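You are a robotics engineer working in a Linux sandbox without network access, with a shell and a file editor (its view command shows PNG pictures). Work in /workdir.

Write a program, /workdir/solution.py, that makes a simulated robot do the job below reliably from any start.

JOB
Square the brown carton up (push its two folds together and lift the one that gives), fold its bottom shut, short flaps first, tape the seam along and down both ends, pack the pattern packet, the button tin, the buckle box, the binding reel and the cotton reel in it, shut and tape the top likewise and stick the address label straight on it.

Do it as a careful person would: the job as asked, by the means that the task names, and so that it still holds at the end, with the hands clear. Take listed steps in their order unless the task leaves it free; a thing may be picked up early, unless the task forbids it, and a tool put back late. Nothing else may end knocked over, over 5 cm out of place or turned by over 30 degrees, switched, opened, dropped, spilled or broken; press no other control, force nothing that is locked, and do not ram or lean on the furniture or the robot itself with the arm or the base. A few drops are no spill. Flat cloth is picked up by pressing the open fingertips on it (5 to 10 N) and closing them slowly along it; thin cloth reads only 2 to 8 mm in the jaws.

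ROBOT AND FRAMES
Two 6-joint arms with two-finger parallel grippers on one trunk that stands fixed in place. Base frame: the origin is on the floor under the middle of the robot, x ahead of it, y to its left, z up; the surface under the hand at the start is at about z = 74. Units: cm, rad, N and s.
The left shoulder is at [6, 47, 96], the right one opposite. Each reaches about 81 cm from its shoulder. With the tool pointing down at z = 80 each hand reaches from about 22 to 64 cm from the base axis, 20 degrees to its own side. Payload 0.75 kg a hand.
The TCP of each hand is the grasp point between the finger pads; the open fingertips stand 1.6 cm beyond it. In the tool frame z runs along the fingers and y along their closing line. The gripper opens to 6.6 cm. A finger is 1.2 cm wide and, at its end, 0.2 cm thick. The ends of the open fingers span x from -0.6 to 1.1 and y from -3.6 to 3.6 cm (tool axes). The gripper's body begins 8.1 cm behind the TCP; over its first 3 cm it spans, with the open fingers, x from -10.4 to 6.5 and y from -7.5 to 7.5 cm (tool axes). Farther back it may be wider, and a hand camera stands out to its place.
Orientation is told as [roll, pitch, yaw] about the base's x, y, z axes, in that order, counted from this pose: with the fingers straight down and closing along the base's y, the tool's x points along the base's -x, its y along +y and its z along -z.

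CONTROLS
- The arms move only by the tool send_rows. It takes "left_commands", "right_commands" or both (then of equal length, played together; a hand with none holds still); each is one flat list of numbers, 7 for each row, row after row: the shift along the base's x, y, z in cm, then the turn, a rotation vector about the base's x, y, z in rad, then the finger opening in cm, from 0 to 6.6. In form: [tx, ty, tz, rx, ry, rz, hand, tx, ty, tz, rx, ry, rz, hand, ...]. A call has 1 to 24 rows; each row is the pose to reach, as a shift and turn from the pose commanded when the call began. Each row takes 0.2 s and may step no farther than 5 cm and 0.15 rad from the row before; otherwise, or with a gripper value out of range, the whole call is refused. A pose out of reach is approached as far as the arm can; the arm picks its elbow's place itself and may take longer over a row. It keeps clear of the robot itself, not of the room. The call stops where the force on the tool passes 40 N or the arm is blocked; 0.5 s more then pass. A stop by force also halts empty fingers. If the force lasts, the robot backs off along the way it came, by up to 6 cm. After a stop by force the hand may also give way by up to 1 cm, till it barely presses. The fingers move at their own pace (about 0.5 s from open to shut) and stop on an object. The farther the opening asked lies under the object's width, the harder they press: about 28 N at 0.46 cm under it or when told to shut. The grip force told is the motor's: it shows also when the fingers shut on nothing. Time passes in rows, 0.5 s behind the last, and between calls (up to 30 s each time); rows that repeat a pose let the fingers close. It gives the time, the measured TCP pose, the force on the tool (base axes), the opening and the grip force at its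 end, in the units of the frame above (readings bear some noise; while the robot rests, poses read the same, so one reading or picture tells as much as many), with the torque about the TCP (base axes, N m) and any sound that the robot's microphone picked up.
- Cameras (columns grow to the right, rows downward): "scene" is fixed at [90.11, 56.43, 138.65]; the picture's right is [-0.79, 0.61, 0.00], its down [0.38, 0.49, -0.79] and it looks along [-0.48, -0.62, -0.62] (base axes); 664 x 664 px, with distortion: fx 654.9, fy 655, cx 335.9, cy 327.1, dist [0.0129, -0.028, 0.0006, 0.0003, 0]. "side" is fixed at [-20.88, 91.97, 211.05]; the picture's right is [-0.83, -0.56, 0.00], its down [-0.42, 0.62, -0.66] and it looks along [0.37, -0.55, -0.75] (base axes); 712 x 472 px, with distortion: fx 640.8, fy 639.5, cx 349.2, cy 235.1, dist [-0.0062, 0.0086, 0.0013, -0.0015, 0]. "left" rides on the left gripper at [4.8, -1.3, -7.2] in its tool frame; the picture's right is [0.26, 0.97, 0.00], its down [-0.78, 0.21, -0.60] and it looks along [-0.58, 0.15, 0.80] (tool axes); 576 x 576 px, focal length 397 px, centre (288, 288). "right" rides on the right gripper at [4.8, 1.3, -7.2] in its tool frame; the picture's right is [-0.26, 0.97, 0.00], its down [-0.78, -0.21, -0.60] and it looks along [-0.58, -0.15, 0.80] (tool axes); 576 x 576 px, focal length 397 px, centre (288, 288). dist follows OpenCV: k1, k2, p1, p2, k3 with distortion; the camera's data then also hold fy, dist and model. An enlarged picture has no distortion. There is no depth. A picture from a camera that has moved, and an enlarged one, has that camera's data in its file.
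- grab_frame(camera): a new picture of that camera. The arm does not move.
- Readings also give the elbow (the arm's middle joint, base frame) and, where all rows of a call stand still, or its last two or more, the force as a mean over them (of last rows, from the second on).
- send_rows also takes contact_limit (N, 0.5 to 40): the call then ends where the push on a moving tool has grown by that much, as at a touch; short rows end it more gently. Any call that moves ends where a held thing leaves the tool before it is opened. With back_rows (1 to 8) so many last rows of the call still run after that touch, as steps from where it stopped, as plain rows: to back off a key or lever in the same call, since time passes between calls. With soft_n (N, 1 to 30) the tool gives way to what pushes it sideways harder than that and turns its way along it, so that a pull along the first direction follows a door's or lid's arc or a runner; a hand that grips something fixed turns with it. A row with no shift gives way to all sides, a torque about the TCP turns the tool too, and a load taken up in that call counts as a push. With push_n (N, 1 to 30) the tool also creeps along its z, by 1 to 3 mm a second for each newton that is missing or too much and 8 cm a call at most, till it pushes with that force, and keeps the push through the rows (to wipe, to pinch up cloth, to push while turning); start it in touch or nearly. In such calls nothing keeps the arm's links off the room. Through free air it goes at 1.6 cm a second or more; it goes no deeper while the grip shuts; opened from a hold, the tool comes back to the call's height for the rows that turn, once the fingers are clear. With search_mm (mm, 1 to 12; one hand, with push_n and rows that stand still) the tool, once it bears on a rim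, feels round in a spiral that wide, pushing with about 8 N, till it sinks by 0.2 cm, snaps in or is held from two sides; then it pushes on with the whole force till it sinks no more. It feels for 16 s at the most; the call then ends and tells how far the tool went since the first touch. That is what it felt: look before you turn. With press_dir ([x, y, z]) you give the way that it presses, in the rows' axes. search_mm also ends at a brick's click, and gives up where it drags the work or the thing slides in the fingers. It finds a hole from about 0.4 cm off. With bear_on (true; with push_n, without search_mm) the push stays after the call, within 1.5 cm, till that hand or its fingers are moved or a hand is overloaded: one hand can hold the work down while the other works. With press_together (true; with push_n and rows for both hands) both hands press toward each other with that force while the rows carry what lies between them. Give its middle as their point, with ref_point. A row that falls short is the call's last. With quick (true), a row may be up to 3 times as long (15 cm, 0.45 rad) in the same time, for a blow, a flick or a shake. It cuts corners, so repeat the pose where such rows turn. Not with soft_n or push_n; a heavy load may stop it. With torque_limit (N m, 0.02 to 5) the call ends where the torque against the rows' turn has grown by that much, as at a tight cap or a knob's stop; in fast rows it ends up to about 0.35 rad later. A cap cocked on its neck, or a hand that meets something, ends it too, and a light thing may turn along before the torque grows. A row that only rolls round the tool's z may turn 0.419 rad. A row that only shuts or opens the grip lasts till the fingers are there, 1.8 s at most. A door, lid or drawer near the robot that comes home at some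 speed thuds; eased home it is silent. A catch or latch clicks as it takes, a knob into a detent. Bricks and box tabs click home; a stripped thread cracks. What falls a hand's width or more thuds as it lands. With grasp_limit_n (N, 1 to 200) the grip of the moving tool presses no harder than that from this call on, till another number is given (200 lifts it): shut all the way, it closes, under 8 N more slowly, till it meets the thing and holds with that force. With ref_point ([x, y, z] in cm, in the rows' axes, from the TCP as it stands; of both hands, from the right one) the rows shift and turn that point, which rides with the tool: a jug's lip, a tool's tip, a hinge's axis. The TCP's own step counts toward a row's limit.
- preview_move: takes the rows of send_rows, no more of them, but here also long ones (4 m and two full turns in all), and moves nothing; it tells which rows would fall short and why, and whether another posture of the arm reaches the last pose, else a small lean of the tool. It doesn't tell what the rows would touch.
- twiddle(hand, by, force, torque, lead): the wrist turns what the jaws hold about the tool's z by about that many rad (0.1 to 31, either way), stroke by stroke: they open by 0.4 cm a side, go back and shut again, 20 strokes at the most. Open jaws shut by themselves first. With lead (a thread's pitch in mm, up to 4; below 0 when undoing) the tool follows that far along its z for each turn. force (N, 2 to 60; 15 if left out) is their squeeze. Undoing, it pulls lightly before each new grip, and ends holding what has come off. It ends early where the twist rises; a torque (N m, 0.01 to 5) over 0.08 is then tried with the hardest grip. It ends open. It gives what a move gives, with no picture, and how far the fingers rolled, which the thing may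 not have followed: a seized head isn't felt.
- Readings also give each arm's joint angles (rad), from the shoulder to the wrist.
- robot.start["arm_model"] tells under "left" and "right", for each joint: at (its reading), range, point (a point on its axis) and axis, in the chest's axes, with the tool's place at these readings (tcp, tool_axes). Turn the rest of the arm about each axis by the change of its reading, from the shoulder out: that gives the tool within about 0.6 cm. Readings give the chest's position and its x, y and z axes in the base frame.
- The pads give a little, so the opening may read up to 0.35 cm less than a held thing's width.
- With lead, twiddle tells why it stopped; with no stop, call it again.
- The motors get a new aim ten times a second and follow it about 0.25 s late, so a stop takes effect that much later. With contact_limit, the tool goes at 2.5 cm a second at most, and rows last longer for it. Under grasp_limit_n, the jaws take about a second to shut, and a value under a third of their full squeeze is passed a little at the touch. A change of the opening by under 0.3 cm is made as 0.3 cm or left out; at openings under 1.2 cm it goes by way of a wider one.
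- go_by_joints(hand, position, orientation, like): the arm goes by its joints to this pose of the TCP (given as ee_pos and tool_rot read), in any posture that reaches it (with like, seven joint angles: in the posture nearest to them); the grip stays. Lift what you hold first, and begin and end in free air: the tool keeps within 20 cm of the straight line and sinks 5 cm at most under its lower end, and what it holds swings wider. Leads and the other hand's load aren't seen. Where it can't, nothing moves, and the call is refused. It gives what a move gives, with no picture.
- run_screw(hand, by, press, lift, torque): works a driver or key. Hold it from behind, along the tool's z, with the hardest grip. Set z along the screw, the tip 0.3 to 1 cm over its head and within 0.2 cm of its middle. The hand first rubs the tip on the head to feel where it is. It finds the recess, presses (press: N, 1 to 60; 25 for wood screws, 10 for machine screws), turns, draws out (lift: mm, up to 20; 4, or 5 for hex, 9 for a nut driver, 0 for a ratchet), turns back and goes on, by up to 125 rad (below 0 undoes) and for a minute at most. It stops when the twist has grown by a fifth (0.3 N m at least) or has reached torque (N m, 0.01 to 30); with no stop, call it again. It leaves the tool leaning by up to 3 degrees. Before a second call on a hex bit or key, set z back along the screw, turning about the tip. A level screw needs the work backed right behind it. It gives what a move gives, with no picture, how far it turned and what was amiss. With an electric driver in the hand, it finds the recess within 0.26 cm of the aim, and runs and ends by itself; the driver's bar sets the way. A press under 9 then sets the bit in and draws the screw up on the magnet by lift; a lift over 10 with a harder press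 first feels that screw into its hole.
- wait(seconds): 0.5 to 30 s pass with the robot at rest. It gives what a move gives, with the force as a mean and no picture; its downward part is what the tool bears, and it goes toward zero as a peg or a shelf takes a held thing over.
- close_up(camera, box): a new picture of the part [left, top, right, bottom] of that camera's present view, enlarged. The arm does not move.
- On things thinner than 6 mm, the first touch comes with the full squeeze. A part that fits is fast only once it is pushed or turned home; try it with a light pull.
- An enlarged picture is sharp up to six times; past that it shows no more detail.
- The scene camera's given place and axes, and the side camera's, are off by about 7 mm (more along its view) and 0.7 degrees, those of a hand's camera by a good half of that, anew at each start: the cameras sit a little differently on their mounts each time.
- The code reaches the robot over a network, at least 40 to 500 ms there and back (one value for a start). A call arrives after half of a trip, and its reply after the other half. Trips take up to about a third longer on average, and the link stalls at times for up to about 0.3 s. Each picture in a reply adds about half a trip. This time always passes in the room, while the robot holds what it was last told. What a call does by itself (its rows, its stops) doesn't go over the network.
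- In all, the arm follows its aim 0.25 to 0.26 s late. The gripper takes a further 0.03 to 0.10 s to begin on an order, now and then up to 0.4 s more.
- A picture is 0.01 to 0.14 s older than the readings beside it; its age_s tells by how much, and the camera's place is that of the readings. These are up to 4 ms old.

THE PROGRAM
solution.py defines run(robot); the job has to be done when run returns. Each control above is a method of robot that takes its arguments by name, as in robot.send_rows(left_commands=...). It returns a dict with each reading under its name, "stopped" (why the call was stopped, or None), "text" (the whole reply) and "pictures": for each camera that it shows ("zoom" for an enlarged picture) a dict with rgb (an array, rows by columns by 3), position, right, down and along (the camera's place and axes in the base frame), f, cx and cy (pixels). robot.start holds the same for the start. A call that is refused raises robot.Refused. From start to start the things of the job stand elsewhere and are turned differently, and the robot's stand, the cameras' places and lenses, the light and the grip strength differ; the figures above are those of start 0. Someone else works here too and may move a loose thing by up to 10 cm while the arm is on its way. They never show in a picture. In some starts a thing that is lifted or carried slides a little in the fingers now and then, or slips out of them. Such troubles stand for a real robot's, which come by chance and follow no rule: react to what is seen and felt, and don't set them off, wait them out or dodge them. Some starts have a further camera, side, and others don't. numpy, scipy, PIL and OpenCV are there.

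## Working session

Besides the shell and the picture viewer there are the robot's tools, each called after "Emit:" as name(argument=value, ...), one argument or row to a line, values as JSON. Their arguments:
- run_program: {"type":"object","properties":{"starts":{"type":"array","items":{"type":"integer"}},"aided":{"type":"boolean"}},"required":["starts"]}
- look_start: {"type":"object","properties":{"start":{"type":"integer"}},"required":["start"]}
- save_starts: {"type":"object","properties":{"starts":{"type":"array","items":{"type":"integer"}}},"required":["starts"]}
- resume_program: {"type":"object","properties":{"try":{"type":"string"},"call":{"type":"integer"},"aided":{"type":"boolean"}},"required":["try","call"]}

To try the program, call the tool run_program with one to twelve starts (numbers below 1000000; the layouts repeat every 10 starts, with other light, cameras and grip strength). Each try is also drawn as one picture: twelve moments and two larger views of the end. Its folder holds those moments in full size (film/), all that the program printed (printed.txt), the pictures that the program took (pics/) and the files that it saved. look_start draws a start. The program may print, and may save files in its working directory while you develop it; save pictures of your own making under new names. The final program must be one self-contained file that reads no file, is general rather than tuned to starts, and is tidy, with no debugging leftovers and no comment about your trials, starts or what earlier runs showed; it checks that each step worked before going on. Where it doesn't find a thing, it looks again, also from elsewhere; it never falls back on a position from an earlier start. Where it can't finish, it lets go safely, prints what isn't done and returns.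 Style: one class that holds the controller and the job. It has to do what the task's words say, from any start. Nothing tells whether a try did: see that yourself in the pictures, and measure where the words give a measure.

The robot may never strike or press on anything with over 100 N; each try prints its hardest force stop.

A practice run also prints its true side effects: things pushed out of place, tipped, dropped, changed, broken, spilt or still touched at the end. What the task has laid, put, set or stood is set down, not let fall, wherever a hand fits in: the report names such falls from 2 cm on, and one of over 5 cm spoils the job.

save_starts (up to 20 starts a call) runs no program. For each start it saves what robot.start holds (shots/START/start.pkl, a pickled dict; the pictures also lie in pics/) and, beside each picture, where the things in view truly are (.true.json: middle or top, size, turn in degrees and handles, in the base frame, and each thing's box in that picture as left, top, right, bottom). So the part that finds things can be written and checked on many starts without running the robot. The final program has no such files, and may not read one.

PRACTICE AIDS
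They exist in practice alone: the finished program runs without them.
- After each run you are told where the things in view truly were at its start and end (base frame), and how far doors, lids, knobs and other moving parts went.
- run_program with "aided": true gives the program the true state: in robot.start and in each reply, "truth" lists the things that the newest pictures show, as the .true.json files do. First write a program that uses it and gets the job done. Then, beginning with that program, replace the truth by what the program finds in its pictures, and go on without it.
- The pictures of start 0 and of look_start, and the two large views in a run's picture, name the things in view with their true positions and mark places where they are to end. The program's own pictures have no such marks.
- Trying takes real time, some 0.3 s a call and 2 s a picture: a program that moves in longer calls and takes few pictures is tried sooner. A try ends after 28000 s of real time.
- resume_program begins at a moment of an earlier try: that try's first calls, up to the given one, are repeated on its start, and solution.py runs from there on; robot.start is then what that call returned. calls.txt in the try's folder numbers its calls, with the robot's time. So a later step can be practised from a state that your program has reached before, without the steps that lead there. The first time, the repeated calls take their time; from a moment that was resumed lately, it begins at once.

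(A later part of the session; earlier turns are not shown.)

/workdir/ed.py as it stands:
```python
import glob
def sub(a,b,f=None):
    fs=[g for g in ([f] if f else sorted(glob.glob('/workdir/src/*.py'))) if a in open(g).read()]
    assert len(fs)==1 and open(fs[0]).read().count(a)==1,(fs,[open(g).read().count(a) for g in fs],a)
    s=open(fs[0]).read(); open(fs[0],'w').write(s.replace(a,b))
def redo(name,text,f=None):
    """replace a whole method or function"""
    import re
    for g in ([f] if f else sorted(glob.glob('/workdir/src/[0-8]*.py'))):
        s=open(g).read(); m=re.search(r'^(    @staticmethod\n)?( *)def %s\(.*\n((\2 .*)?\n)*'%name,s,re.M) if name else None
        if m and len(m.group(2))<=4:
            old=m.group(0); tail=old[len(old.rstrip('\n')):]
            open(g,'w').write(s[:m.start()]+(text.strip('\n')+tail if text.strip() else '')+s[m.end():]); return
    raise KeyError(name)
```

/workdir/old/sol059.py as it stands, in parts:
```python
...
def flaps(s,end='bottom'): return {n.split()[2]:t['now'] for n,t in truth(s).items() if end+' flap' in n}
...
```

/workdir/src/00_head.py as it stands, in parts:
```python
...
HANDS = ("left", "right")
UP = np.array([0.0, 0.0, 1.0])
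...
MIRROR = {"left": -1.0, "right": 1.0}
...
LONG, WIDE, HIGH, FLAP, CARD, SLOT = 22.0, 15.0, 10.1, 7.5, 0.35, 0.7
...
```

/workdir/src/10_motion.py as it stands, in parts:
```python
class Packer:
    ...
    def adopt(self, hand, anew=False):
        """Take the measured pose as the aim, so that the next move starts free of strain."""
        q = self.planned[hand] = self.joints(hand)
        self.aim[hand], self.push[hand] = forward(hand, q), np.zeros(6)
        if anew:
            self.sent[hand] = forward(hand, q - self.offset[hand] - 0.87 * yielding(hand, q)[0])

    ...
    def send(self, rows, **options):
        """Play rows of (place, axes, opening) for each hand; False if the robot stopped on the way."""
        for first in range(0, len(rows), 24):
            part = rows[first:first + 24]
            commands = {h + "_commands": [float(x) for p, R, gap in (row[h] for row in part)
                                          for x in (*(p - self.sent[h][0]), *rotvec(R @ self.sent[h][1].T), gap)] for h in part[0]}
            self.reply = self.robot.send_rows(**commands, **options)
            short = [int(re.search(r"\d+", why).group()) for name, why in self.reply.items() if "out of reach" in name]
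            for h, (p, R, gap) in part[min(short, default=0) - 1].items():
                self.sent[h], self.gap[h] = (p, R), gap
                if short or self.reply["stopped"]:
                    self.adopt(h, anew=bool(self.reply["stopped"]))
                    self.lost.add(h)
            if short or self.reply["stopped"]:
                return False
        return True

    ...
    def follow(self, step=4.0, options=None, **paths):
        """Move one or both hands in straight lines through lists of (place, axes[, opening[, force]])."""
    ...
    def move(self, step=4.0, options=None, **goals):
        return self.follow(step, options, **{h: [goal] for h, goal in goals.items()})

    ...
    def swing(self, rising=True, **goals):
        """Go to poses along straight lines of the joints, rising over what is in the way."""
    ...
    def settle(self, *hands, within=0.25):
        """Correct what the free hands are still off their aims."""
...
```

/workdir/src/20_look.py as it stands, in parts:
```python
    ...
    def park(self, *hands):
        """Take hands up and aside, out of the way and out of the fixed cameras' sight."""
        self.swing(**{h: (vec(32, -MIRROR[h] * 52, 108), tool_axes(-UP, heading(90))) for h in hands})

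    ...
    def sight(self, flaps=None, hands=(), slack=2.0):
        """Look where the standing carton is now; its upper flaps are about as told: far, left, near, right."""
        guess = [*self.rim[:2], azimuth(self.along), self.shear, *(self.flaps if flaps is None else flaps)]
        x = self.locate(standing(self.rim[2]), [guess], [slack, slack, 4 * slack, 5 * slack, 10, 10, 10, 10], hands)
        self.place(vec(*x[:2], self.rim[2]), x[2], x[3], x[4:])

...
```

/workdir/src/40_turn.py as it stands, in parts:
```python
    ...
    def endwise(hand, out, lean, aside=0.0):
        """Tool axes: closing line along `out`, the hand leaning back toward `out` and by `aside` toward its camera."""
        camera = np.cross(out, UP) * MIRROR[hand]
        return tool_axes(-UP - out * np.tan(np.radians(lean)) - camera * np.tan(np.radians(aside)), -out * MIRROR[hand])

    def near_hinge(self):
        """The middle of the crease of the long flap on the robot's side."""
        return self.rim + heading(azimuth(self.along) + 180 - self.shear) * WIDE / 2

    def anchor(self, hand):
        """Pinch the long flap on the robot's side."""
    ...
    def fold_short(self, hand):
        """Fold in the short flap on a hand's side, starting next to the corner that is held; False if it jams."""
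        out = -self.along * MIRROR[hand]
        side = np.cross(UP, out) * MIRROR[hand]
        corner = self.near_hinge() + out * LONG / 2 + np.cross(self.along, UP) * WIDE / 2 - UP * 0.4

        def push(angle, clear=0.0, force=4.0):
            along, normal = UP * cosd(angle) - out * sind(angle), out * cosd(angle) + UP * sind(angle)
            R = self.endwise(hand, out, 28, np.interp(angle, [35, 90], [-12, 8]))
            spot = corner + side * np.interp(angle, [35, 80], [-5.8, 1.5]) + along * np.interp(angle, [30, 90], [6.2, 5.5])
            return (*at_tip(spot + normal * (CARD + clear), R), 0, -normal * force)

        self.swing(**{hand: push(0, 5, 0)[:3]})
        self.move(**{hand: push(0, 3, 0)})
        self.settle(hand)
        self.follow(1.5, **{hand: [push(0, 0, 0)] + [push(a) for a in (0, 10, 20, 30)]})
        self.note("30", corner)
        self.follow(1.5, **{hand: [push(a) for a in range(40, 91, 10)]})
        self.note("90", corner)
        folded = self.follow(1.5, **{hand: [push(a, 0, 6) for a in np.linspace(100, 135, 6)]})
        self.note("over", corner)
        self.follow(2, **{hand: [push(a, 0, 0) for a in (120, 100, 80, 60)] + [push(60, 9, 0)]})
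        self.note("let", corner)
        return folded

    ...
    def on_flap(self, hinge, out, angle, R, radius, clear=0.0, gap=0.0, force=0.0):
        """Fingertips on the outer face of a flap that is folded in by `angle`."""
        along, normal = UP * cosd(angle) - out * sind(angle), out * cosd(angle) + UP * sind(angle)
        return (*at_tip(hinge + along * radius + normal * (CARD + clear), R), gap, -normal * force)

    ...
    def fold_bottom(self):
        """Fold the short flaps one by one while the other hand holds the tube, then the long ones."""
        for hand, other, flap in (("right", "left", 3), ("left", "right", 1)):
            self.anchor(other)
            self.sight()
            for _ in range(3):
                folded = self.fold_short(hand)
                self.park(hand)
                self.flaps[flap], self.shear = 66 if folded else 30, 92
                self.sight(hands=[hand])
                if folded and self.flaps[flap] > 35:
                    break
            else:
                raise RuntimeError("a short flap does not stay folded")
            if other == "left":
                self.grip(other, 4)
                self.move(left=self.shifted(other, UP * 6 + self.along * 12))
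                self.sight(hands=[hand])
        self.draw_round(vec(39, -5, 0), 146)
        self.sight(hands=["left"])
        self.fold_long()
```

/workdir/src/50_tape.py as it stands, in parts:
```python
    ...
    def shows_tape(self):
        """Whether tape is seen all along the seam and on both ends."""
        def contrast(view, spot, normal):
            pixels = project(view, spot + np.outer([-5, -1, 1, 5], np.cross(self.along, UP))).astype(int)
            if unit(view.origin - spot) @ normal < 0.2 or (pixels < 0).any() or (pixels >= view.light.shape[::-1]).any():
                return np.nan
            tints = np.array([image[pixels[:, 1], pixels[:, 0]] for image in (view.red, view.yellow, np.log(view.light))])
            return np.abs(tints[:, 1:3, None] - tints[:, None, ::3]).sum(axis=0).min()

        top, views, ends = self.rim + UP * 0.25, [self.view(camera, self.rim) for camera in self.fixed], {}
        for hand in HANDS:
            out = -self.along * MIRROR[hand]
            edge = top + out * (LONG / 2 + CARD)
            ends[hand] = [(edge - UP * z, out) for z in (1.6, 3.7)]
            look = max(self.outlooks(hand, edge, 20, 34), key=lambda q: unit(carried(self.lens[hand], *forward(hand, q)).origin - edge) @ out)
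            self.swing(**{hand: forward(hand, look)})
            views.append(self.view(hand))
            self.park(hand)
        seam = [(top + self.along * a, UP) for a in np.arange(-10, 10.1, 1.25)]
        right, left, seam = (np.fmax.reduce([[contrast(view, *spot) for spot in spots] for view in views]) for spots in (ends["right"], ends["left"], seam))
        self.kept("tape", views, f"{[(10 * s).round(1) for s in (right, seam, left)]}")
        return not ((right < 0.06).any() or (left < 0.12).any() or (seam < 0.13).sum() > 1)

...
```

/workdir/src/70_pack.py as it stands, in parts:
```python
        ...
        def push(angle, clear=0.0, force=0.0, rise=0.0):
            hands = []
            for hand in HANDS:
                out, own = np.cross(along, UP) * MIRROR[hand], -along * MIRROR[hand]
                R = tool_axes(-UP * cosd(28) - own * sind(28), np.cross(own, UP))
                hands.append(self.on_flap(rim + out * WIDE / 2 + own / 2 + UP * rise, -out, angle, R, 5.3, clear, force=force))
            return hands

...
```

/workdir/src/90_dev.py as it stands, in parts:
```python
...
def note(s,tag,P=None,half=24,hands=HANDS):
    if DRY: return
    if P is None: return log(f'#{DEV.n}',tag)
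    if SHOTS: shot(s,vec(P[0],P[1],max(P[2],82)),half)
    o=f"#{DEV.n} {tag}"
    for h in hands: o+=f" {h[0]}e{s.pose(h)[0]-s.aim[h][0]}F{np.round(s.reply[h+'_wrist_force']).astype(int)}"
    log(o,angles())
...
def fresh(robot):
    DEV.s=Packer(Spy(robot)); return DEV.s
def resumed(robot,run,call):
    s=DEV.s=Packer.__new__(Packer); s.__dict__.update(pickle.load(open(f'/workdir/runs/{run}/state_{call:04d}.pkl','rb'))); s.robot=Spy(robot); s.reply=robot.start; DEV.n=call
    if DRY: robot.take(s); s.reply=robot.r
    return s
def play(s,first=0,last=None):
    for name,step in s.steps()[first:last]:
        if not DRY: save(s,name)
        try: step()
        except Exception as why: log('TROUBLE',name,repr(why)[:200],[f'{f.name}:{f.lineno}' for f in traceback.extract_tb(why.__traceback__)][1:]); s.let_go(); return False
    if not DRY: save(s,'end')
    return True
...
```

View /workdir/v/m.png

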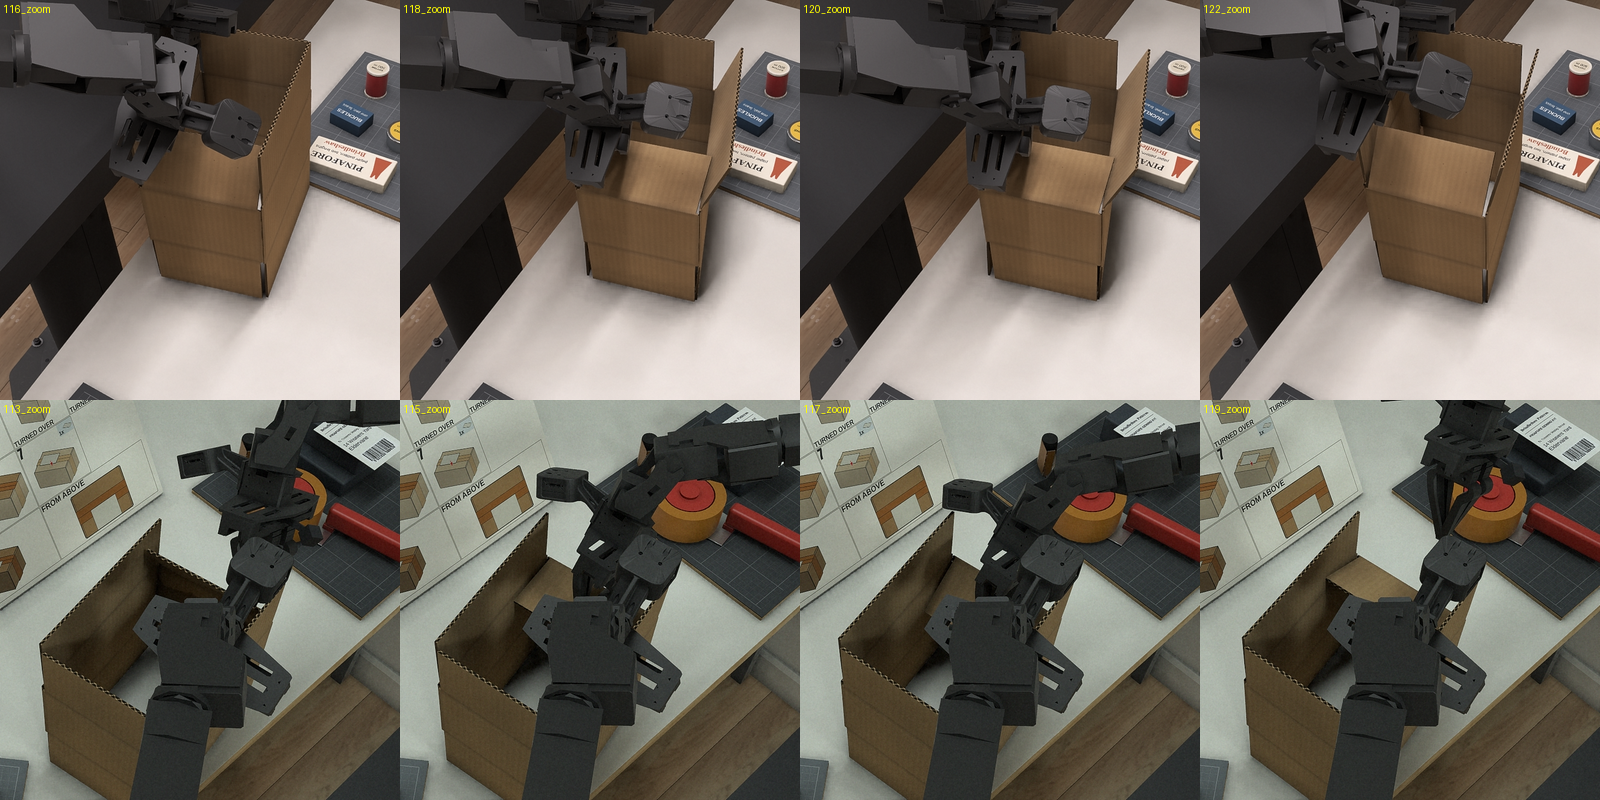

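```bash
cd /workdir && export PYTHONPATH=/workdir:$PYTHONPATH; cat > /tmp/e.py <<'E'
from ed import *
sub('''np.interp(angle, [35, 80], [-5.8, 1.5])''','''np.interp(angle, [30, 55], [-5.8, 1.5])''')
sub('''        self.follow(1.5, **{hand: [push(a) for a in range(40, 91, 10)]})
        self.note("90", corner)''','''        self.follow(1.5, **{hand: [push(a) for a in (40, 55)]})
        self.note("55", corner)
        self.follow(1.5, **{hand: [push(a) for a in (62, 70)]})
        self.note("70", corner)
        self.follow(1.5, **{hand: [push(a) for a in (80, 90)]})
        self.note("90", corner)''')
sub('''            self.anchor(other)
            self.sight()
''','''            self.anchor(other)
            held = self.aim[other]
            self.sight()
''')
sub('''                self.park(hand)
                self.flaps[flap], self.shear''','''                self.park(hand)
                if not folded:
                    self.move(1.5, **{other: held})
                self.flaps[flap], self.shear''')
sub('''                if short or self.reply["stopped"]:
                    self.adopt(h, anew=bool(self.reply["stopped"]))
                    self.lost.add(h)
            if short or self.reply["stopped"]:
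                return False''','''            if short or self.reply["stopped"]:
                self.lost.update(part[0])
                for h in HANDS if self.reply["stopped"] else part[0]:
                    self.adopt(h, anew=bool(self.reply["stopped"]))
                return False''')
E
python3 /tmp/e.py; cat > exp.py <<'E'
def run(robot):
    s=resumed(robot,'072_start200',84)
    play(s,2,3)
E
./mk.sh; cat mk.sh; cat lg.sh
```

```text
#!/bin/bash
cd /workdir; cat src/[0-9]*.py exp.py > solution.py; python3 -c "import solution"
#!/bin/bash
# logs of the newest run; optional start number
n=$(ls runs | tail -1 | cut -d_ -f1); for d in runs/${n}_start${1:-*}; do echo "# $d"; sed 's/array//g; s/  */ /g; s/\[ /[/g; s/ \]/]/g; s/\. / /g; s/\.\]/]/g; s/-0 /0 /g' $d/log.txt; done
```

Emit:
resume_program(
  try="072_start200",
  call=84,
  aided=true,
)

```text
start 200: the program ran to its end; ended at 242 s after 69 calls; force stops 4, the hardest at 45 N; side effects: none; picture: runs/073_start200/film.png
truly, at the start (base frame, cm): brown carton middle [40.7, -2.8, 74.2], turned -97.0 degrees; pattern packet middle [46.1, 17.1, 75.9], turned -180.0 degrees; brown carton inside top [36.2, -2.3, 81.8], turned -97.0 degrees; button tin middle [51.3, 26.0, 76.1], turned 176.0 degrees; buckle box middle [42.3, 26.6, 76.0], turned 168.0 degrees; binding reel middle [51.9, 34.6, 76.0], turned 176.0 degrees; cotton reel middle [42.9, 35.2, 77.4], turned 176.0 degrees; address label middle [49.0, -53.2, 82.4], turned -94.0 degrees; brown carton back bottom flap middle [30.1, -16.7, 75.1], turned to 0.0 degrees (shut 90.0, open 0.0); brown carton front bottom flap middle [31.8, -1.8, 74.2], turned to 0.0 degrees (shut 90.0, open 0.0); brown carton left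 bottom flap middle [32.6, 1.6, 74.8], turned to 0.0 degrees (shut 90.0, open 0.0); brown carton right bottom flap middle [30.1, -20.2, 74.4], turned to -0.0 degrees (shut 90.0, open 0.0); brown carton back wall middle [39.0, -17.7, 75.1], turned to 178.0 degrees (shut 90.0, open 0.0); brown carton left wall middle [41.1, 0.7, 74.8], turned to 2.0 degrees (shut 90.0, open 0.0); brown carton right wall middle [38.6, -21.2, 74.4], turned to 2.0 degrees (shut 90.0, open 0.0); brown carton back top flap middle [47.8, -18.7, 75.1], turned to 0.0 degrees (shut 90.0, open 0.0)
truly, at the end (base frame, cm): brown carton middle [28.3, -2.2, 86.6], turned -79.0 degrees; pattern packet middle [46.3, 17.7, 75.9], turned 180.0 degrees; brown carton inside top [35.8, -0.7, 91.1], turned -79.0 degrees; button tin middle [51.4, 26.6, 76.1], turned 176.0 degrees; buckle box middle [42.5, 27.2, 76.0], turned 168.0 degrees; binding reel middle [52.0, 35.1, 76.0], turned 176.0 degrees; cotton reel middle [43.1, 35.8, 77.4], turned 176.0 degrees; address label middle [49.0, -53.2, 82.4], turned -94.0 degrees; label feeder middle [51.6, -53.4, 78.6], turned -94.0 degrees; red tape gun middle [47.1, -40.0, 77.8], turned 6.0 degrees; packing tool board middle [47.0, -46.2, 74.4], turned -94.0 degrees; brown carton right bottom flap middle [38.0, -10.6, 94.3], turned to 37.8 degrees (shut 90.0, open 0.0); goods board middle [47.0, 28.6, 74.4], turned 176.0 degrees; brown carton right wall middle [38.1, -12.9, 86.6], turned to 80.3 degrees (shut 90.0, open 0.0)
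truly, parts that move: brown carton back bottom flap turns from 90 (shut) to 0 (open) degrees: 0 at the start, -32.5 to 0.9 on the way, -16.1 at the end; brown carton front bottom flap turns from 90 (shut) to 0 (open) degrees: 0 at the start, -3.7 to 0.4 on the way, -1 at the end; brown carton left bottom flap turns from 90 (shut) to 0 (open) degrees: 0 at the start, 0 to 0 on the way, 0 at the end; brown carton right bottom flap turns from 90 (shut) to 0 (open) degrees: -0 at the start, -0 to 68.4 on the way, 37.8 at the end; brown carton back wall turns from 90 (shut) to 0 (open) degrees: 178 at the start, 45 to 178 on the way, 99.7 at the end; brown carton left wall turns from 90 (shut) to 0 (open) degrees: 2 at the start, 2 to 135 on the way, 80.3 at the end; brown carton right wall turns from 90 (shut) to 0 (open) degrees: 2 at the start, 2 to 135 on the way, 80.3 at the end; brown carton back top flap turns from 90 (shut) to 0 (open) degrees: 0 at the start, 0 to 0 on the way, 0 at the end
```

```bash
cd /workdir && ./lg.sh | cut -c1-200; ls runs/073_start200/pics | head -30
```

```text
# runs/073_start200
== #84 fold the bottom shut t156 real273
#87 anchor gap 0.24
#89 fit [36.1 -2.4 100 105.2 3.7 -0.3 -3.1 -3.7] v2 0.01 L95 err[0.1 -0.2 -0.3 0.1 -0.2] th=75 C[36 -2.2 86.9] y100
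#93 30 le[-0.3 0.1 -0.1]F[0 0 3] re[0.3 -0.2 -0.2]F[-5 -10 0] th=90 B[r34] C[36.1 -0.2 86.7] y100
#95 55 le[2 1.2 -0.1]F[7 3 4] re[-1 0.2 0.4]F[-12 -12 9] th=76 B[b-15 r52] C[38.8 0.9 86.6] y114
#97 70 le[2.2 1.3 -0.1]F[6 3 4] re[-0.6 0.1 1.2]F[-3 -6 15] th=75 B[b-20 r58] T[f-2] C[38.8 1 86.6] y114
#99 90 le[2.4 1.4 -0.1]F[8 3 1] re[-0.3 0.4 2.4]F[-6 -7 23] th=75 B[b-31 r67] C[39.1 1.1 86.6] y114
 !! #100 fold_short:1098 stopped in row 6 (right hand): the force on the tool passed its limit at 43 N (the reading
#101 over le[0 0 0]F[1 -2 2] re[0 0 0]F[-4 -6 3] th=77 B[b-30 r68] C[39.9 1.5 86.7] y114
#103 let le[0 0.1 0.1]F[1 -2 1] re[0.2 0.1 -0.1]F[-1 0 -4] th=80 B[b-14 r37] C[39.9 0.9 86.6] y106
#108 fit [36.2 -1.8 100.8 100.1 -12.9 -1.1 -1.9 33.5] v2 0.00 L90 err[-0.1 -0.3 -0.1 -0.3 0.3] th=80 B[b-14 r37] C[36.4 -1.5 86.7] y101
#112 30 le[-0.2 0 -0.1]F[-3 8 1] re[-0.4 0.4 -0.1]F[-5 -8 -1] th=80 B[b-14 r42] C[36.4 -1.6 86.8] y101
#114 55 le[1.3 0.8 -0.2]F[2 10 0] re[-1.4 0.4 0.4]F[-12 -10 6] th=71 B[f-2 b-29 r60] C[38.1 -0.7 86.6] y109
#116 70 le[1.7 1 -0.1]F[1 10 -1] re[-0.6 0.2 1.5]F[-1 -5 14] th=71 B[f-2 b-32 r62] C[38.6 -0.5 86.6] y111
#118 90 le[2.4 1.3 -0.2]F[3 8 0] re[0.1 0.5 3.1]F[-3 -5 24] th=72 B[f-3 b-32 r64] T[f-6] C[39.2 0.1 86.6] y111
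 !! #119 fold_short:1098 stopped in row 4 (right hand): the force on the tool passed its limit at 42 N (the reading
#120 over le[0 0 0]F[0 -1 2] re[0 0 0]F[-4 -4 2] th=75 B[f-2 b-30 r66] T[f-7] C[39.7 0.5 86.3] y111
#122 let le[0.2 0.1 0.1]F[0 -1 1] re[0.2 -0.1 -0.3]F[0 0 -4] th=80 B[b-16 r37] C[39.7 0.5 86.6] y106
#127 fit [36.2 -2.2 100.3 100.4 -15.6 -1.3 -1.9 35] v2 0.00 L86 err[0 -0.5 -0.1 0 -0.1] th=80 B[b-16 r37] C[36.2 -1.7 86.7] y100
#132 30 le[-0.3 -0.1 0.1]F[2 -1 -2] re[-0.1 0.5 0]F[-6 -6 -2] th=80 B[b-16 r41] C[36.1 -1.9 87] y100
#134 55 le[1.4 0.8 0.1]F[8 1 -3] re[-1.2 0.8 0.3]F[-13 -10 6] th=71 B[f-3 b-30 r61] C[38.3 -0.8 86.7] y110
#136 70 le[1.8 1 0]F[7 1 -5] re[-0.5 0.5 1.4]F[-2 -3 16] th=71 B[f-4 b-32 r62] C[38.5 -0.5 86.7] y110
#138 90 le[2.4 1.5 -0.1]F[7 2 -8] re[0 1 3]F[-3 -2 23] th=72 B[f-4 b-32 r65] C[39.1 0.3 86.7] y111
 !! #139 fold_short:1098 stopped in row 5 (right hand): the force on the tool passed its limit at 43 N (the reading
#140 over le[0 0 0]F[2 -1 1] re[0 0 0]F[-4 -4 3] th=76 B[f-3 b-29 r66] T[f-3] C[39.6 0.9 86.4] y110
#142 let le[0.2 0.1 0]F[2 -1 0] re[0 0.1 -0.3]F[0 0 -4] th=80 B[f-2 b-16 r38] C[39.8 0.9 86.6] y105
#147 fit [36.1 -2.3 100.7 99.4 -16.6 -5.1 -0.8 40.9] v2 0.02 L76 err[0 -0.5 -0.3 -0.2 -0.2] th=80 B[b-16 r38] C[36.1 -1.8 86.9] y101
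TROUBLE fold the bottom shut RuntimeError('a short flap does not stay folded') ['fold_bottom:1215']
105_zoom.json
105_zoom.png
110_zoom.json
110_zoom.png
111_zoom.json
111_zoom.png
116_zoom.json
116_zoom.png
118_zoom.json
118_zoom.png
120_zoom.json
120_zoom.png
122_zoom.json
122_zoom.png
124_zoom.json
124_zoom.png
127_zoom.json
127_zoom.png
131_zoom.json
131_zoom.png
132_zoom.json
132_zoom.png
137_zoom.json
137_zoom.png
139_zoom.json
139_zoom.png
141_zoom.json
141_zoom.png
143_zoom.json
143_zoom.png
```

```bash
cd /workdir && export PYTHONPATH=/workdir:$PYTHONPATH; cat > /tmp/e.py <<'E'
from ed import *
redo('fold_short','''
    def fold_short(self, hand):
        """Fold in the short flap on a hand's side; False if it jams.

        A first stroke next to the corner that is held keeps the tube square; the second, at the middle, creases the flap."""
        out = -self.along * MIRROR[hand]
        side = np.cross(self.along, UP)
        hinge = self.near_hinge() + out * LONG / 2 - UP * 0.4

        def push(first, angle, clear=0.0, force=0.0):
            R = self.endwise(hand, out, 28, -12 if first else np.interp(angle, [30, 90], [0, 8]))
            return self.on_flap(hinge + side * (1.7 if first else 8.5), out, angle, R, np.interp(angle, [30, 90], [6.2, 5.5]), clear, force=force)

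        self.swing(**{hand: push(True, 0, 5)[:3]})
        self.move(**{hand: push(True, 0, 3)})
        self.settle(hand)
        self.follow(1.5, **{hand: [push(True, 0)] + [push(True, a, 0, 4) for a in (0, 10, 20, 30)]})
        self.note("30", hinge)
        self.follow(1.5, **{hand: [push(True, a, 0, 4) for a in (40, 50, 60)]})
        self.note("60", hinge)
        self.follow(1.5, **{hand: [push(True, 40), push(True, 20, 1.5), push(False, 20, 1.5)]})
        self.note("free", hinge)
        self.follow(1.5, **{hand: [push(False, 20)] + [push(False, a, 0, 4) for a in (30, 40, 50)]})
        self.note("50", hinge)
        self.follow(1.5, **{hand: [push(False, a, 0, 4) for a in (60, 70, 80, 90)]})
        self.note("90", hinge)
        folded = self.follow(1.5, **{hand: [push(False, a, 0, 6) for a in np.linspace(100, 135, 6)]})
        self.note("over", hinge)
        self.follow(2, **{hand: [push(False, a) for a in (120, 100, 80, 60)] + [push(False, 60, 9)]})
        self.note("let", hinge)
        return folded
''')
E
python3 /tmp/e.py; ./mk.sh
```

```text
(no output)
```

Emit:
resume_program(
  try="072_start200",
  call=84,
  aided=true,
)

```text
start 200: the program ran to its end; ended at 262 s after 83 calls; force stops 0; side effects: kit carton back bottom is still touched; kit carton front bottom is still touched; picture: runs/074_start200/film.png
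truly, at the start (base frame, cm): brown carton middle [40.7, -2.8, 74.2], turned -97.0 degrees; pattern packet middle [46.1, 17.1, 75.9], turned -180.0 degrees; brown carton inside top [36.2, -2.3, 81.8], turned -97.0 degrees; button tin middle [51.3, 26.0, 76.1], turned 176.0 degrees; buckle box middle [42.3, 26.6, 76.0], turned 168.0 degrees; binding reel middle [51.9, 34.6, 76.0], turned 176.0 degrees; cotton reel middle [42.9, 35.2, 77.4], turned 176.0 degrees; address label middle [49.0, -53.2, 82.4], turned -94.0 degrees; brown carton back bottom flap middle [30.1, -16.7, 75.1], turned to 0.0 degrees (shut 90.0, open 0.0); brown carton front bottom flap middle [31.8, -1.8, 74.2], turned to 0.0 degrees (shut 90.0, open 0.0); brown carton left bottom flap middle [32.6, 1.6, 74.8], turned to 0.0 degrees (shut 90.0, open 0.0); brown carton right bottom flap middle [30.1, -20.2, 74.4], turned to -0.0 degrees (shut 90.0, open 0.0); brown carton back wall middle [39.0, -17.7, 75.1], turned to 178.0 degrees (shut 90.0, open 0.0); brown carton left wall middle [41.1, 0.7, 74.8], turned to 2.0 degrees (shut 90.0, open 0.0); brown carton right wall middle [38.6, -21.2, 74.4], turned to 2.0 degrees (shut 90.0, open 0.0); brown carton back top flap middle [47.8, -18.7, 75.1], turned to 0.0 degrees (shut 90.0, open 0.0)
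truly, at the end (base frame, cm): brown carton middle [35.1, -12.3, 86.6], turned -29.0 degrees; pattern packet middle [46.1, 17.1, 75.9], turned -180.0 degrees; brown carton inside top [38.9, -5.6, 91.1], turned -29.0 degrees; button tin middle [51.3, 26.0, 76.1], turned 176.0 degrees; buckle box middle [42.3, 26.6, 76.0], turned 168.0 degrees; binding reel middle [51.9, 34.6, 76.0], turned 176.0 degrees; cotton reel middle [42.9, 35.2, 77.4], turned 176.0 degrees; address label middle [49.0, -53.2, 82.4], turned -94.0 degrees; brown carton left bottom flap middle [32.7, -2.3, 91.3], turned to 90.4 degrees (shut 90.0, open 0.0); brown carton left wall middle [29.4, -0.3, 86.6], turned to 87.4 degrees (shut 90.0, open 0.0); brown carton front bottom flap middle [37.0, -9.0, 91.7], turned to 90.3 degrees (shut 90.0, open 0.0); brown carton back bottom flap middle [41.3, -2.6, 91.7], turned to 90.3 degrees (shut 90.0, open 0.0); brown carton right bottom flap middle [45.7, -9.2, 91.3], turned to 90.1 degrees (shut 90.0, open 0.0); brown carton back wall middle [43.2, 0.8, 86.6], turned to 92.6 degrees (shut 90.0, open 0.0); brown carton left top flap middle [29.5, -0.3, 78.1], turned to 1.3 degrees (shut 90.0, open 0.0); brown carton right wall middle [48.9, -11.2, 86.6], turned to 87.4 degrees (shut 90.0, open 0.0)
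truly, parts that move: brown carton back bottom flap turns from 90 (shut) to 0 (open) degrees: 0 at the start, -0.2 to 90.3 on the way, 90.3 at the end; brown carton front bottom flap turns from 90 (shut) to 0 (open) degrees: 0 at the start, -0.9 to 90.4 on the way, 90.3 at the end; brown carton left bottom flap turns from 90 (shut) to 0 (open) degrees: 0 at the start, 0 to 127.9 on the way, 90.4 at the end; brown carton right bottom flap turns from 90 (shut) to 0 (open) degrees: -0 at the start, -0 to 128.2 on the way, 90.1 at the end; brown carton back wall turns from 90 (shut) to 0 (open) degrees: 178 at the start, 89.4 to 178 on the way, 92.6 at the end; brown carton left wall turns from 90 (shut) to 0 (open) degrees: 2 at the start, 2 to 90.6 on the way, 87.4 at the end; brown carton right wall turns from 90 (shut) to 0 (open) degrees: 2 at the start, 2 to 90.6 on the way, 87.4 at the end; brown carton back top flap turns from 90 (shut) to 0 (open) degrees: 0 at the start, 0 to 0.2 on the way, -0 at the end
```

```bash
cd /workdir && ./lg.sh | cut -c1-200
```

```text
# runs/074_start200
== #84 fold the bottom shut t156 real1
#87 anchor gap 0.24
#89 fit [36.1 -2.4 99.8 105 4.2 2 -3.5 -3.9] v2 0.00 L90 err[0 -0.1 -0.1 -0.8 -0.4] th=75 C[36.1 -2.3 86.8] y101
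#93 30 le[-0.3 0 0]F[0 1 4] re[0.3 -0.1 -0.2]F[-4 -10 -2] th=90 B[r34] C[36 -0.1 86.9] y100
#95 60 le[-0.3 0 0]F[-1 1 3] re[0.3 -0.2 -0]F[-4 -7 2] th=90 B[r64] C[36 -0.1 86.8] y100
#97 free le[-0.3 0 0]F[-1 0 4] re[0 0 0]F[-8 -5 -1] th=86 B[r31] T[f2] C[36 -0.7 86.8] y100
#99 50 le[-0.2 0.1 0]F[0 0 2] re[-0.3 0.3 -0.1]F[1 -1 4] th=91 B[r56] T[f2] C[36.1 -0.1 86.7] y101
#101 90 le[-0.2 0.1 0]F[0 0 4] re[-0.2 0.2 -0.2]F[0 0 6] th=90 B[r94] C[36.1 -0.1 86.6] y101
#103 over le[-0.2 0 0]F[1 -1 1] re[0.3 0.3 0.3]F[1 6 12] th=87 B[r128] C[36.1 -0.6 86.6] y101
#105 let le[-0.2 0 0]F[0 1 3] re[0.1 -0.2 0]F[-1 0 -4] th=87 B[r69] T[f2] C[36.2 -0.5 86.5] y101
#108 fit [36.1 -0.8 100.2 92.7 1.1 -0.2 -1.2 53.5] v2 0.00 L71 err[-0.1 -0.3 0 -0.6 0.1] th=87 B[r69] T[f2] C[36.2 -0.5 86.6] y101
#112 fit [36.1 -0.8 100 92.5 0.9 1.5 -1 54.1] v2 0.00 L83 err[-0.1 -0.4 0 -0.7 -0.1] th=87 B[r69] T[f2] C[36.2 -0.5 86.6] y101
#115 anchor gap 0.24
#117 fit [36 -0.8 100.4 92.6 2 1.7 -1.1 53.6] v2 0.00 L56 err[0 -0.3 0 0.3 -0] th=87 B[r69] T[f2] C[36 -0.5 86.7] y100
#122 30 le[0.2 0 -0.1]F[-6 10 0] re[0 0 -0.1]F[0 -1 4] th=87 B[l32 r69] T[f2] C[36.1 -0.7 86.7] y100
#124 60 le[0.1 -0.1 0.1]F[-5 7 2] re[0 0 -0.1]F[0 0 3] th=87 B[l61 r69] T[f2] C[36.1 -0.7 86.5] y100
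#126 free le[0 -0.4 0.1]F[-4 2 -1] re[0 0 -0.1]F[0 -1 4] th=87 B[l29 r69] T[f2] C[36.2 -0.7 86.5] y100
#128 50 le[-0.2 -0.4 -0.1]F[-4 6 2] re[0 0 -0.1]F[1 0 4] th=87 B[l51 r69] T[f2] C[36.2 -0.7 86.6] y100
#130 90 le[-0.3 -0.6 0.1]F[2 -3 6] re[0 0 -0.1]F[0 1 4] th=88 B[l90 r68] C[36.3 -0.6 86.6] y100
#132 over le[-0.1 -0.7 0.6]F[1 -7 12] re[0.1 0 -0.1]F[1 0 3] th=89 B[l128 r68] C[36.2 -0.5 86.6] y100
#134 let le[-0.1 -0.2 -0.2]F[0 0 -5] re[0.1 0 -0.1]F[1 -1 4] th=87 B[l68 r68] C[36.3 -0.7 86.6] y100
#137 fit [36.2 -1 99.9 92.8 0.3 66 -1.1 53.6] v2 0.00 L64 err[-0.1 -0.3 0.2 -0.2 0.1] th=87 B[l68 r68] C[36.3 -0.7 86.4] y100
#142 fit [39.2 -5.3 146.4 92.6 -0.4 65.1 -0.8 53.3] v2 0.01 L57 err[0 -0.6 0 -0.1 -0.1] th=87 B[l68 r68] C[39.2 -4.7 86.6] y147
#147 49 le[0 0.1 -0.5]F[-2 8 7] re[0.2 -0.2 -0.3]F[-1 -2 5] th=87 B[b45 l95 r105] C[38.7 -5.6 86.7] y147
#150 fit [38.6 -5.1 147.1 89.1 50.8 89.7 -7.6 94.5] v2 0.09 L37 err[-0.1 0.5 -0.1 0.1 -3.5] th=87 B[b46 l92 r89] C[38.7 -5.6 86.7] y147
#153 near 0.7 le[0.1 0.3 -0.6]F[0 12 2] re[0.5 -0.5 -0.3]F[-10 -13 0] th=87 B[f25 b47 l92 r89] C[39.5 -5.1 86.6] y151
#155 near 1.4 le[0.1 0.3 -0.6]F[1 7 2] re[0.5 -0.5 -0.7]F[-10 -13 1] th=87 B[f61 b47 l92 r89] C[39.4 -5.2 86.6] y150
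#157 near 2.0 le[0.2 0.4 -0.6]F[-3 7 2] re[0.5 -0.3 0.3]F[3 -2 24] th=87 B[f90 b47 l91 r90] C[39.6 -5 86.6] y151
#159 off le[0.2 -0.4 -0]F[3 -8 -2] re[0.5 0 0.3]F[2 -3 22] th=87 B[f90 b25 l91 r90] T[f-2] C[39.7 -4.8 86.6] y151
#162 far90 le[-0.1 0 0.2]F[-3 2 25] re[0.6 0 0.3]F[4 -2 28] th=87 B[f90 b90 l91 r90] C[39.7 -4.8 86.6] y151
#165 held le[-1 -1 0.1]F[-6 7 21] re[-0.1 -0.2 -0.3]F[8 6 1] th=87 B[f90 b90 l90 r90] C[39.2 -5.7 86.6] y151
#167 fit [39.1 -6.3 150.4 92.9 90 90 90 90] v2 0.02 L35 err[-0.1 -0.5 0 -0.4 0.3] th=87 B[f90 b90 l90 r90] C[39.2 -5.7 86.6] y151
== #167 end t262 real278
```

```bash
cd /workdir && export PYTHONPATH=/workdir:$PYTHONPATH; python3 t70.py 072; for d in runs/072_*; do echo "# $d"; grep -E "TROUBLE|!!|tape heard False|MOVED" $d/log.txt | grep -v "heard:snap" | cut -c1-150; done | grep -v -E "start(193|200)" | head -70
```

```text
072 187 true [-0.2  0.3  0.  -0.7  0.1 -0.5 -1.3 -1. ] al -0.0 fk [ 0.3 -0.1] steer [-2, -1, -1, -1, -1, 0, 0, 0]
072 187 true [-0.3  0.2 -0.  -0.4  0.  -0.3 -0.7 -0. ] al 0.1 fk [0.2 0.1] steer [-1, 0, 0, 1, 1, 1, 0, -1]
072 191 true [-0.  -0.2 -0.3 -0.6 -0.  -0.3 -0.7 -0.1] al -0.0 fk [ 0.2 -0.1] steer [0, 1, 1, -1, 1, 1, 0, 0]
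072 191 true [-0.2 -0.1 -0.2 -0.2 -0.1  0.  -0.4  0.3] al 0.2 fk [ 0.1 -0. ] steer [-1, 1, 0, 0, 2, 2, 1, 1]
072 192 true [-0.1  0.2  0.  -0.5 -0.1 -0.1 -0.8 -0.4] al -0.0 fk [ 0.1 -0.2] steer [-2, -1, -1, -1, 1, 0, 0, 0]
072 192 true [ 0.1 -0.  -0.  -0.2 -0.1 -0.4 -0.6  0. ] al 0.0 fk [ 0.2 -0.1] steer [-1, 0, 0, 0, 0, 1, 1, 0]
072 194 true [-0.2  0.   0.2 -0.4  0.3  0.3  0.1  0.7] al -0.0 fk [ 0.3 -0.4] steer [2, 3, 3, 2, 3, 3, 3, 3]
072 194 true [ 0.4 -0.1 -0.3 -0.4  0.2 -0.1 -0.4  0.2] al -0.0 fk [ 0.2 -0.2] steer [0, 2, 2, 1, 1, 1, 1, 0]
072 195 true [ 0.4  0.5  0.6 -0.2  0.5  0.6  0.1  0.9] al 0.3 fk [ 0.3 -0.3] steer [1, 2, 2, 2, 3, 3, 2, 3]
072 195 true [ 0.   0.2  0.3 -0.1  0.3  0.2 -0.2  0.6] al -0.0 fk [ 0.1 -0.3] steer [0, 1, 1, 1, 1, 2, 1, 1]
072 196 true [-0.2 -0.  -0.  -0.8 -0.5 -0.6 -0.8 -0.3] al 0.3 fk [ 0.3 -0.1] steer [-1, 1, 1, 0, 2, 4, 3, 3]
072 196 true [-0.7  0.1  0.1 -0.4 -0.   0.2 -0.6  0.2] al 0.1 fk [ 0.3 -0. ] steer [-1, 0, 0, 0, 1, 1, 1, 0]
072 197 true [ 0.1 -0.2 -0.5 -0.7 -0.4 -0.7 -0.9 -0.7] al -0.1 fk [ 0.1 -0.2] steer [0, 0, 0, 0, 0, 0, -1, 0]
072 197 true [-0.4  0.  -0.4 -0.4 -0.3 -0.6 -1.4 -0.7] al 0.1 fk [0.1 0.1] steer [0, 1, 1, 0, 1, 1, 1, 1]
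072 198 true [-0.2 -0.2  0.1  0.1 -0.2  0.2 -0.7 -0.1] al 0.2 fk [0.1 0.1] steer [2, 3, 3, 0, 3, 3, 3, 3]
072 198 true [-0.2 -0.2 -0.  -0.2  0.1 -0.3 -0.8 -0.4] al 0.1 fk [ 0.1 -0.1] steer [1, 1, 1, 0, 0, 1, 0, 0]
072 199 true [-0.2 -0.   0.2 -0.6  0.3  0.2 -0.4  0.1] al 0.1 fk [ 0.3 -0.3] steer [1, 2, 1, 2, 2, 3, 2, 2]
072 199 true [-0.3  0.3  0.2  0.  -0.2  0.1  0.   0.4] al 0.1 fk [0.2 0.1] steer [0, 1, 1, 0, 2, 2, 1, 0]
072 201 true [-0.2 -0.3 -0.  -0.4 -0.1 -0.3 -0.4 -0.1] al 0.3 fk [-0.1 -0.1] steer [0, 1, 1, 0, 2, 2, 2, 2]
072 201 true [ 0.3 -0.1 -0.2 -0.3  0.1  0.1 -0.   0.8] al -0.6 fk [ 0.2 -0.5] steer [0, 0, 0, 0, 1, 1, -1, -2]
[-0.1  0.  -0.  -0.4 -0.  -0.1 -0.5  0.   0. ] [0.3 0.2 0.3 0.2 0.2 0.3 0.4 0.5 0.2] 20
align-true 0.05 0.24
steps [ 0.1 -0.  -0.4  0.4 -0.1 -0.4  0.6] [0.3 0.2 0.3 0.3 0.2 0.3 0.2]
# runs/072_start187
  MOVED #74 brown carton [41.1  7.6 74.2] [38.4  8.2 76.3] near20
  MOVED #389 brown carton [46.5  0.  79.2] [43.6  1.1 79.2] near19
  MOVED #389 pattern packet [38.9  2.  75.7] [37.8 -4.2 75.7] near16
  MOVED #389 button tin [38.5 -1.9 77.9] [40.8 -6.6 77.9] near14
  MOVED #389 buckle box [38.7  5.  77.8] [35.2 -2.7 77.8] near15
  MOVED #389 binding reel [38.5 -1.3 80.2] [40.3 -6.3 80.2] near12
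  MOVED #389 cotton reel [38.5 -7.4 77.2] [45.4 -9.7 77.2] near15
  MOVED #514 address label [ 47.  -48.1  83.2] [ 46.7 -48.1  84.8] near6
  MOVED #520 address label [ 46.1 -48.   92.4] [36.9 -8.3 91.2] near6
  MOVED #521 address label [36.9 -8.3 91.2] [37.8 -8.7 85.4] near6
# runs/072_start191
  MOVED #389 brown carton [46.8 -0.7 79.2] [43.3  1.  79.2] near19
  MOVED #389 pattern packet [39.1  1.5 75.7] [37.4 -4.4 75.8] near16
  MOVED #389 button tin [38.9 -2.3 77.9] [40.6 -6.6 77.9] near14
  MOVED #389 buckle box [39.1  4.1 77.8] [35.2 -3.  77.9] near16
  MOVED #389 binding reel [38.9 -1.5 80.2] [39.8 -6.2 80.2] near12
  MOVED #389 cotton reel [38.7 -7.9 77.2] [45.2 -9.8 77.3] near16
  MOVED #403 cotton reel [45.2 -9.7 77.5] [46.  -9.  77.2] near18
  MOVED #512 address label [ 51.5 -50.7  83.2] [ 51.1 -50.7  84.8] near6
  MOVED #513 address label [ 51.1 -50.7  84.8] [ 50.4 -50.5  92.3] near6
  MOVED #518 address label [ 50.4 -50.5  92.3] [37.4 -8.5 90.8] near6
  MOVED #519 address label [37.4 -8.5 90.8] [38.2 -8.9 85.3] near6
# runs/072_start192
  MOVED #72 brown carton [39.6  8.  74.2] [36.8  7.9 76.3] near19
  MOVED #384 brown carton [46.7 -1.  79.2] [43.   0.6 79.2] near19
  MOVED #384 pattern packet [39.1  1.5 75.7] [36.7 -4.3 75.7] near16
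  MOVED #384 button tin [39.1 -2.2 77.9] [39.9 -6.4 77.9] near14
  MOVED #384 buckle box [39.2  3.7 77.8] [34.9 -3.1 77.8] near15
  MOVED #384 binding reel [39.2 -1.9 80.2] [39.7 -6.2 80.2] near12
  MOVED #384 cotton reel [38.6 -8.  77.2] [ 44.4 -10.   77.2] near15
  MOVED #398 cotton reel [44.3 -9.9 77.2] [45.1 -9.3 77.2] near17
  !! #501 take_label:1631  right hand out of reach, approached as far as the arm can:row 5 (row 5: the arm would meet the robot's body;
  !! #151 approach:1269 stopped in row 18 (right hand): the force on the tool passed its limit at 49 N (the readin
  !! #156 approach:1269 stopped in row 7 (right hand): the force on the tool passed its limit at 49 N (the reading
  !! #160 take_gun:1278 stopped in row 5 (right hand): the force on the tool passed its limit at 60 N (the reading
  !! #164 take_gun:1281 stopped in row 5 (right hand): the force on the tool passed its limit at 51 N (the reading
  !! #167 take_gun:1289 stopped in row 3 (right hand): the force on the tool passed its limit at 45 N (the reading
  !! #173 take_gun:1278 stopped in row 4 (right hand): the force on the tool passed its limit at 56 N (the reading
  !! #177 take_gun:1281 stopped in row 6 (right hand): the force on the tool passed its limit at 50 N (the reading
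TROUBLE tape the bottom RuntimeError("the tape gun's handle is not caught") ['tape:1426', 'take_gun:1291']
# runs/072_start194
  MOVED #71 brown carton [43.7  9.4 74.2] [41.   9.5 76.3] near20
  MOVED #386 brown carton [46.8  0.  79.2] [43.5  1.6 79.2] near19
  MOVED #386 pattern packet [39.1  2.5 75.7] [37.2 -3.5 75.7] near16
  MOVED #386 button tin [38.8 -1.5 77.9] [40.4 -5.9 77.9] near14
  MOVED #386 buckle box [39.   5.  77.8] [35.1 -2.3 77.8] near15
  MOVED #386 binding reel [38.7 -1.1 80.2] [40.  -5.8 80.2] near12
  MOVED #386 cotton reel [38.8 -7.  77.2] [45.  -9.  77.2] near15
  MOVED #511 address label [ 49.3 -46.9  83.1] [ 49.  -46.7  84.7] near7
  MOVED #512 address label [ 49.  -46.7  84.7] [ 48.3 -46.8  92.1] near7
  MOVED #517 address label [ 48.2 -46.8  92.1] [38.1 -8.2 90.9] near7
  MOVED #518 address label [38.1 -8.2 90.9] [38.9 -8.6 85.3] near7
# runs/072_start195
  MOVED #61 brown carton [37.7  8.9 76.1] [37.8  9.1 74.2] near20
  MOVED #385 brown carton [47.2 -0.5 79.2] [43.2  1.4 79.2] near19
  MOVED #385 pattern packet [39.5  1.7 75.7] [37.3 -4.  75.7] near16
  MOVED #385 button tin [39.4 -2.5 77.9] [40.7 -6.3 77.9] near14
  MOVED #385 buckle box [39.5  4.4 77.8] [35.  -2.6 77.8] near15
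  MOVED #385 binding reel [39.4 -2.  80.2] [40.3 -6.1 80.2] near12
  MOVED #385 cotton reel [39.5 -7.6 77.2] [45.1 -9.  77.2] near15
  MOVED #399 cotton reel [45.1 -8.8 77.2] [46.2 -7.9 77.2] near17
  MOVED #507 address label [ 51.5 -39.7  83.2] [ 51.2 -39.8  84.9] near7
  MOVED #508 address label [ 51.2 -39.8  84.9] [ 50.7 -39.8  92.7] near7
  MOVED #513 address label [ 50.7 -39.8  92.7] [37.8 -7.9 90.6] near7
  MOVED #514 address label [37.8 -7.9 90.6] [38.7 -8.2 85.3] near7
# runs/072_start196
  MOVED #361 cotton reel [41.7 30.1 77.4] [45.2 35.2 77.4] near9
  MOVED #362 cotton reel [45.2 35.2 77.4] [46.7 37.4 77.4] near10
  MOVED #407 brown carton [47.4 -1.5 79.2] [43.4  0.7 79.2] near20
```

```bash
cd /workdir && export PYTHONPATH=/workdir:$PYTHONPATH; for d in runs/072_start{196,197,198,199,201}; do echo "# $d"; grep -E "TROUBLE|!!|tape heard False" $d/log.txt | grep -v "heard:snap" | cut -c1-150; done; cat > exp.py <<'E'
def run(robot):
    s=fresh(robot)
    play(s)
E
./mk.sh; timeout 550 python3 dry.py q 0 3 5 2>&1 | tail -20 | cut -c1-200
```

```text
# runs/072_start196
# runs/072_start197
# runs/072_start198
# runs/072_start199
# runs/072_start201
  call 142 spread:1525  HANDS 1.4 apart
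  call 313 label:1692  r: w48.8 room0.36 q4 0.45 jump0.50 q=[1.39, 0.6, 1.47, 1.99, -1.47, 0.64]
  call 317 label:1696  HANDS 0.7 apart
  call 318 label:1698  HANDS 0.3 apart
  calls 333 time 689
start 3
  call 147 spread:1525  HANDS 1.5 apart
  call 152 approach:1559  l: w59.9 room0.46 q4 1.03 jump0.19 q=[0.37, 0.77, 1.04, -0.15, 1.03, 1.33]
  call 153 put_in:1576  l: w59.9 room0.23 q4 1.09 jump0.13 q=[0.28, 0.99, 0.67, -0.12, 1.17, 1.22]
  call 318 label:1692  r: w48.8 room0.36 q4 0.45 jump0.57 q=[1.39, 0.6, 1.47, 1.99, -1.47, 0.64]
  call 322 label:1696  HANDS 0.7 apart
  call 323 label:1698  HANDS 0.3 apart
  calls 338 time 713
start 5
  call 26 fold_short:1092  HANDS 1.5 apart
  call 142 spread:1525  HANDS 1.5 apart
  call 313 label:1692  r: w48.7 room0.36 q4 0.46 jump0.46 q=[1.39, 0.6, 1.47, 1.99, -1.47, 0.64]
  call 317 label:1696  HANDS 0.7 apart
  call 318 label:1698  HANDS 0.3 apart
  calls 333 time 692
```

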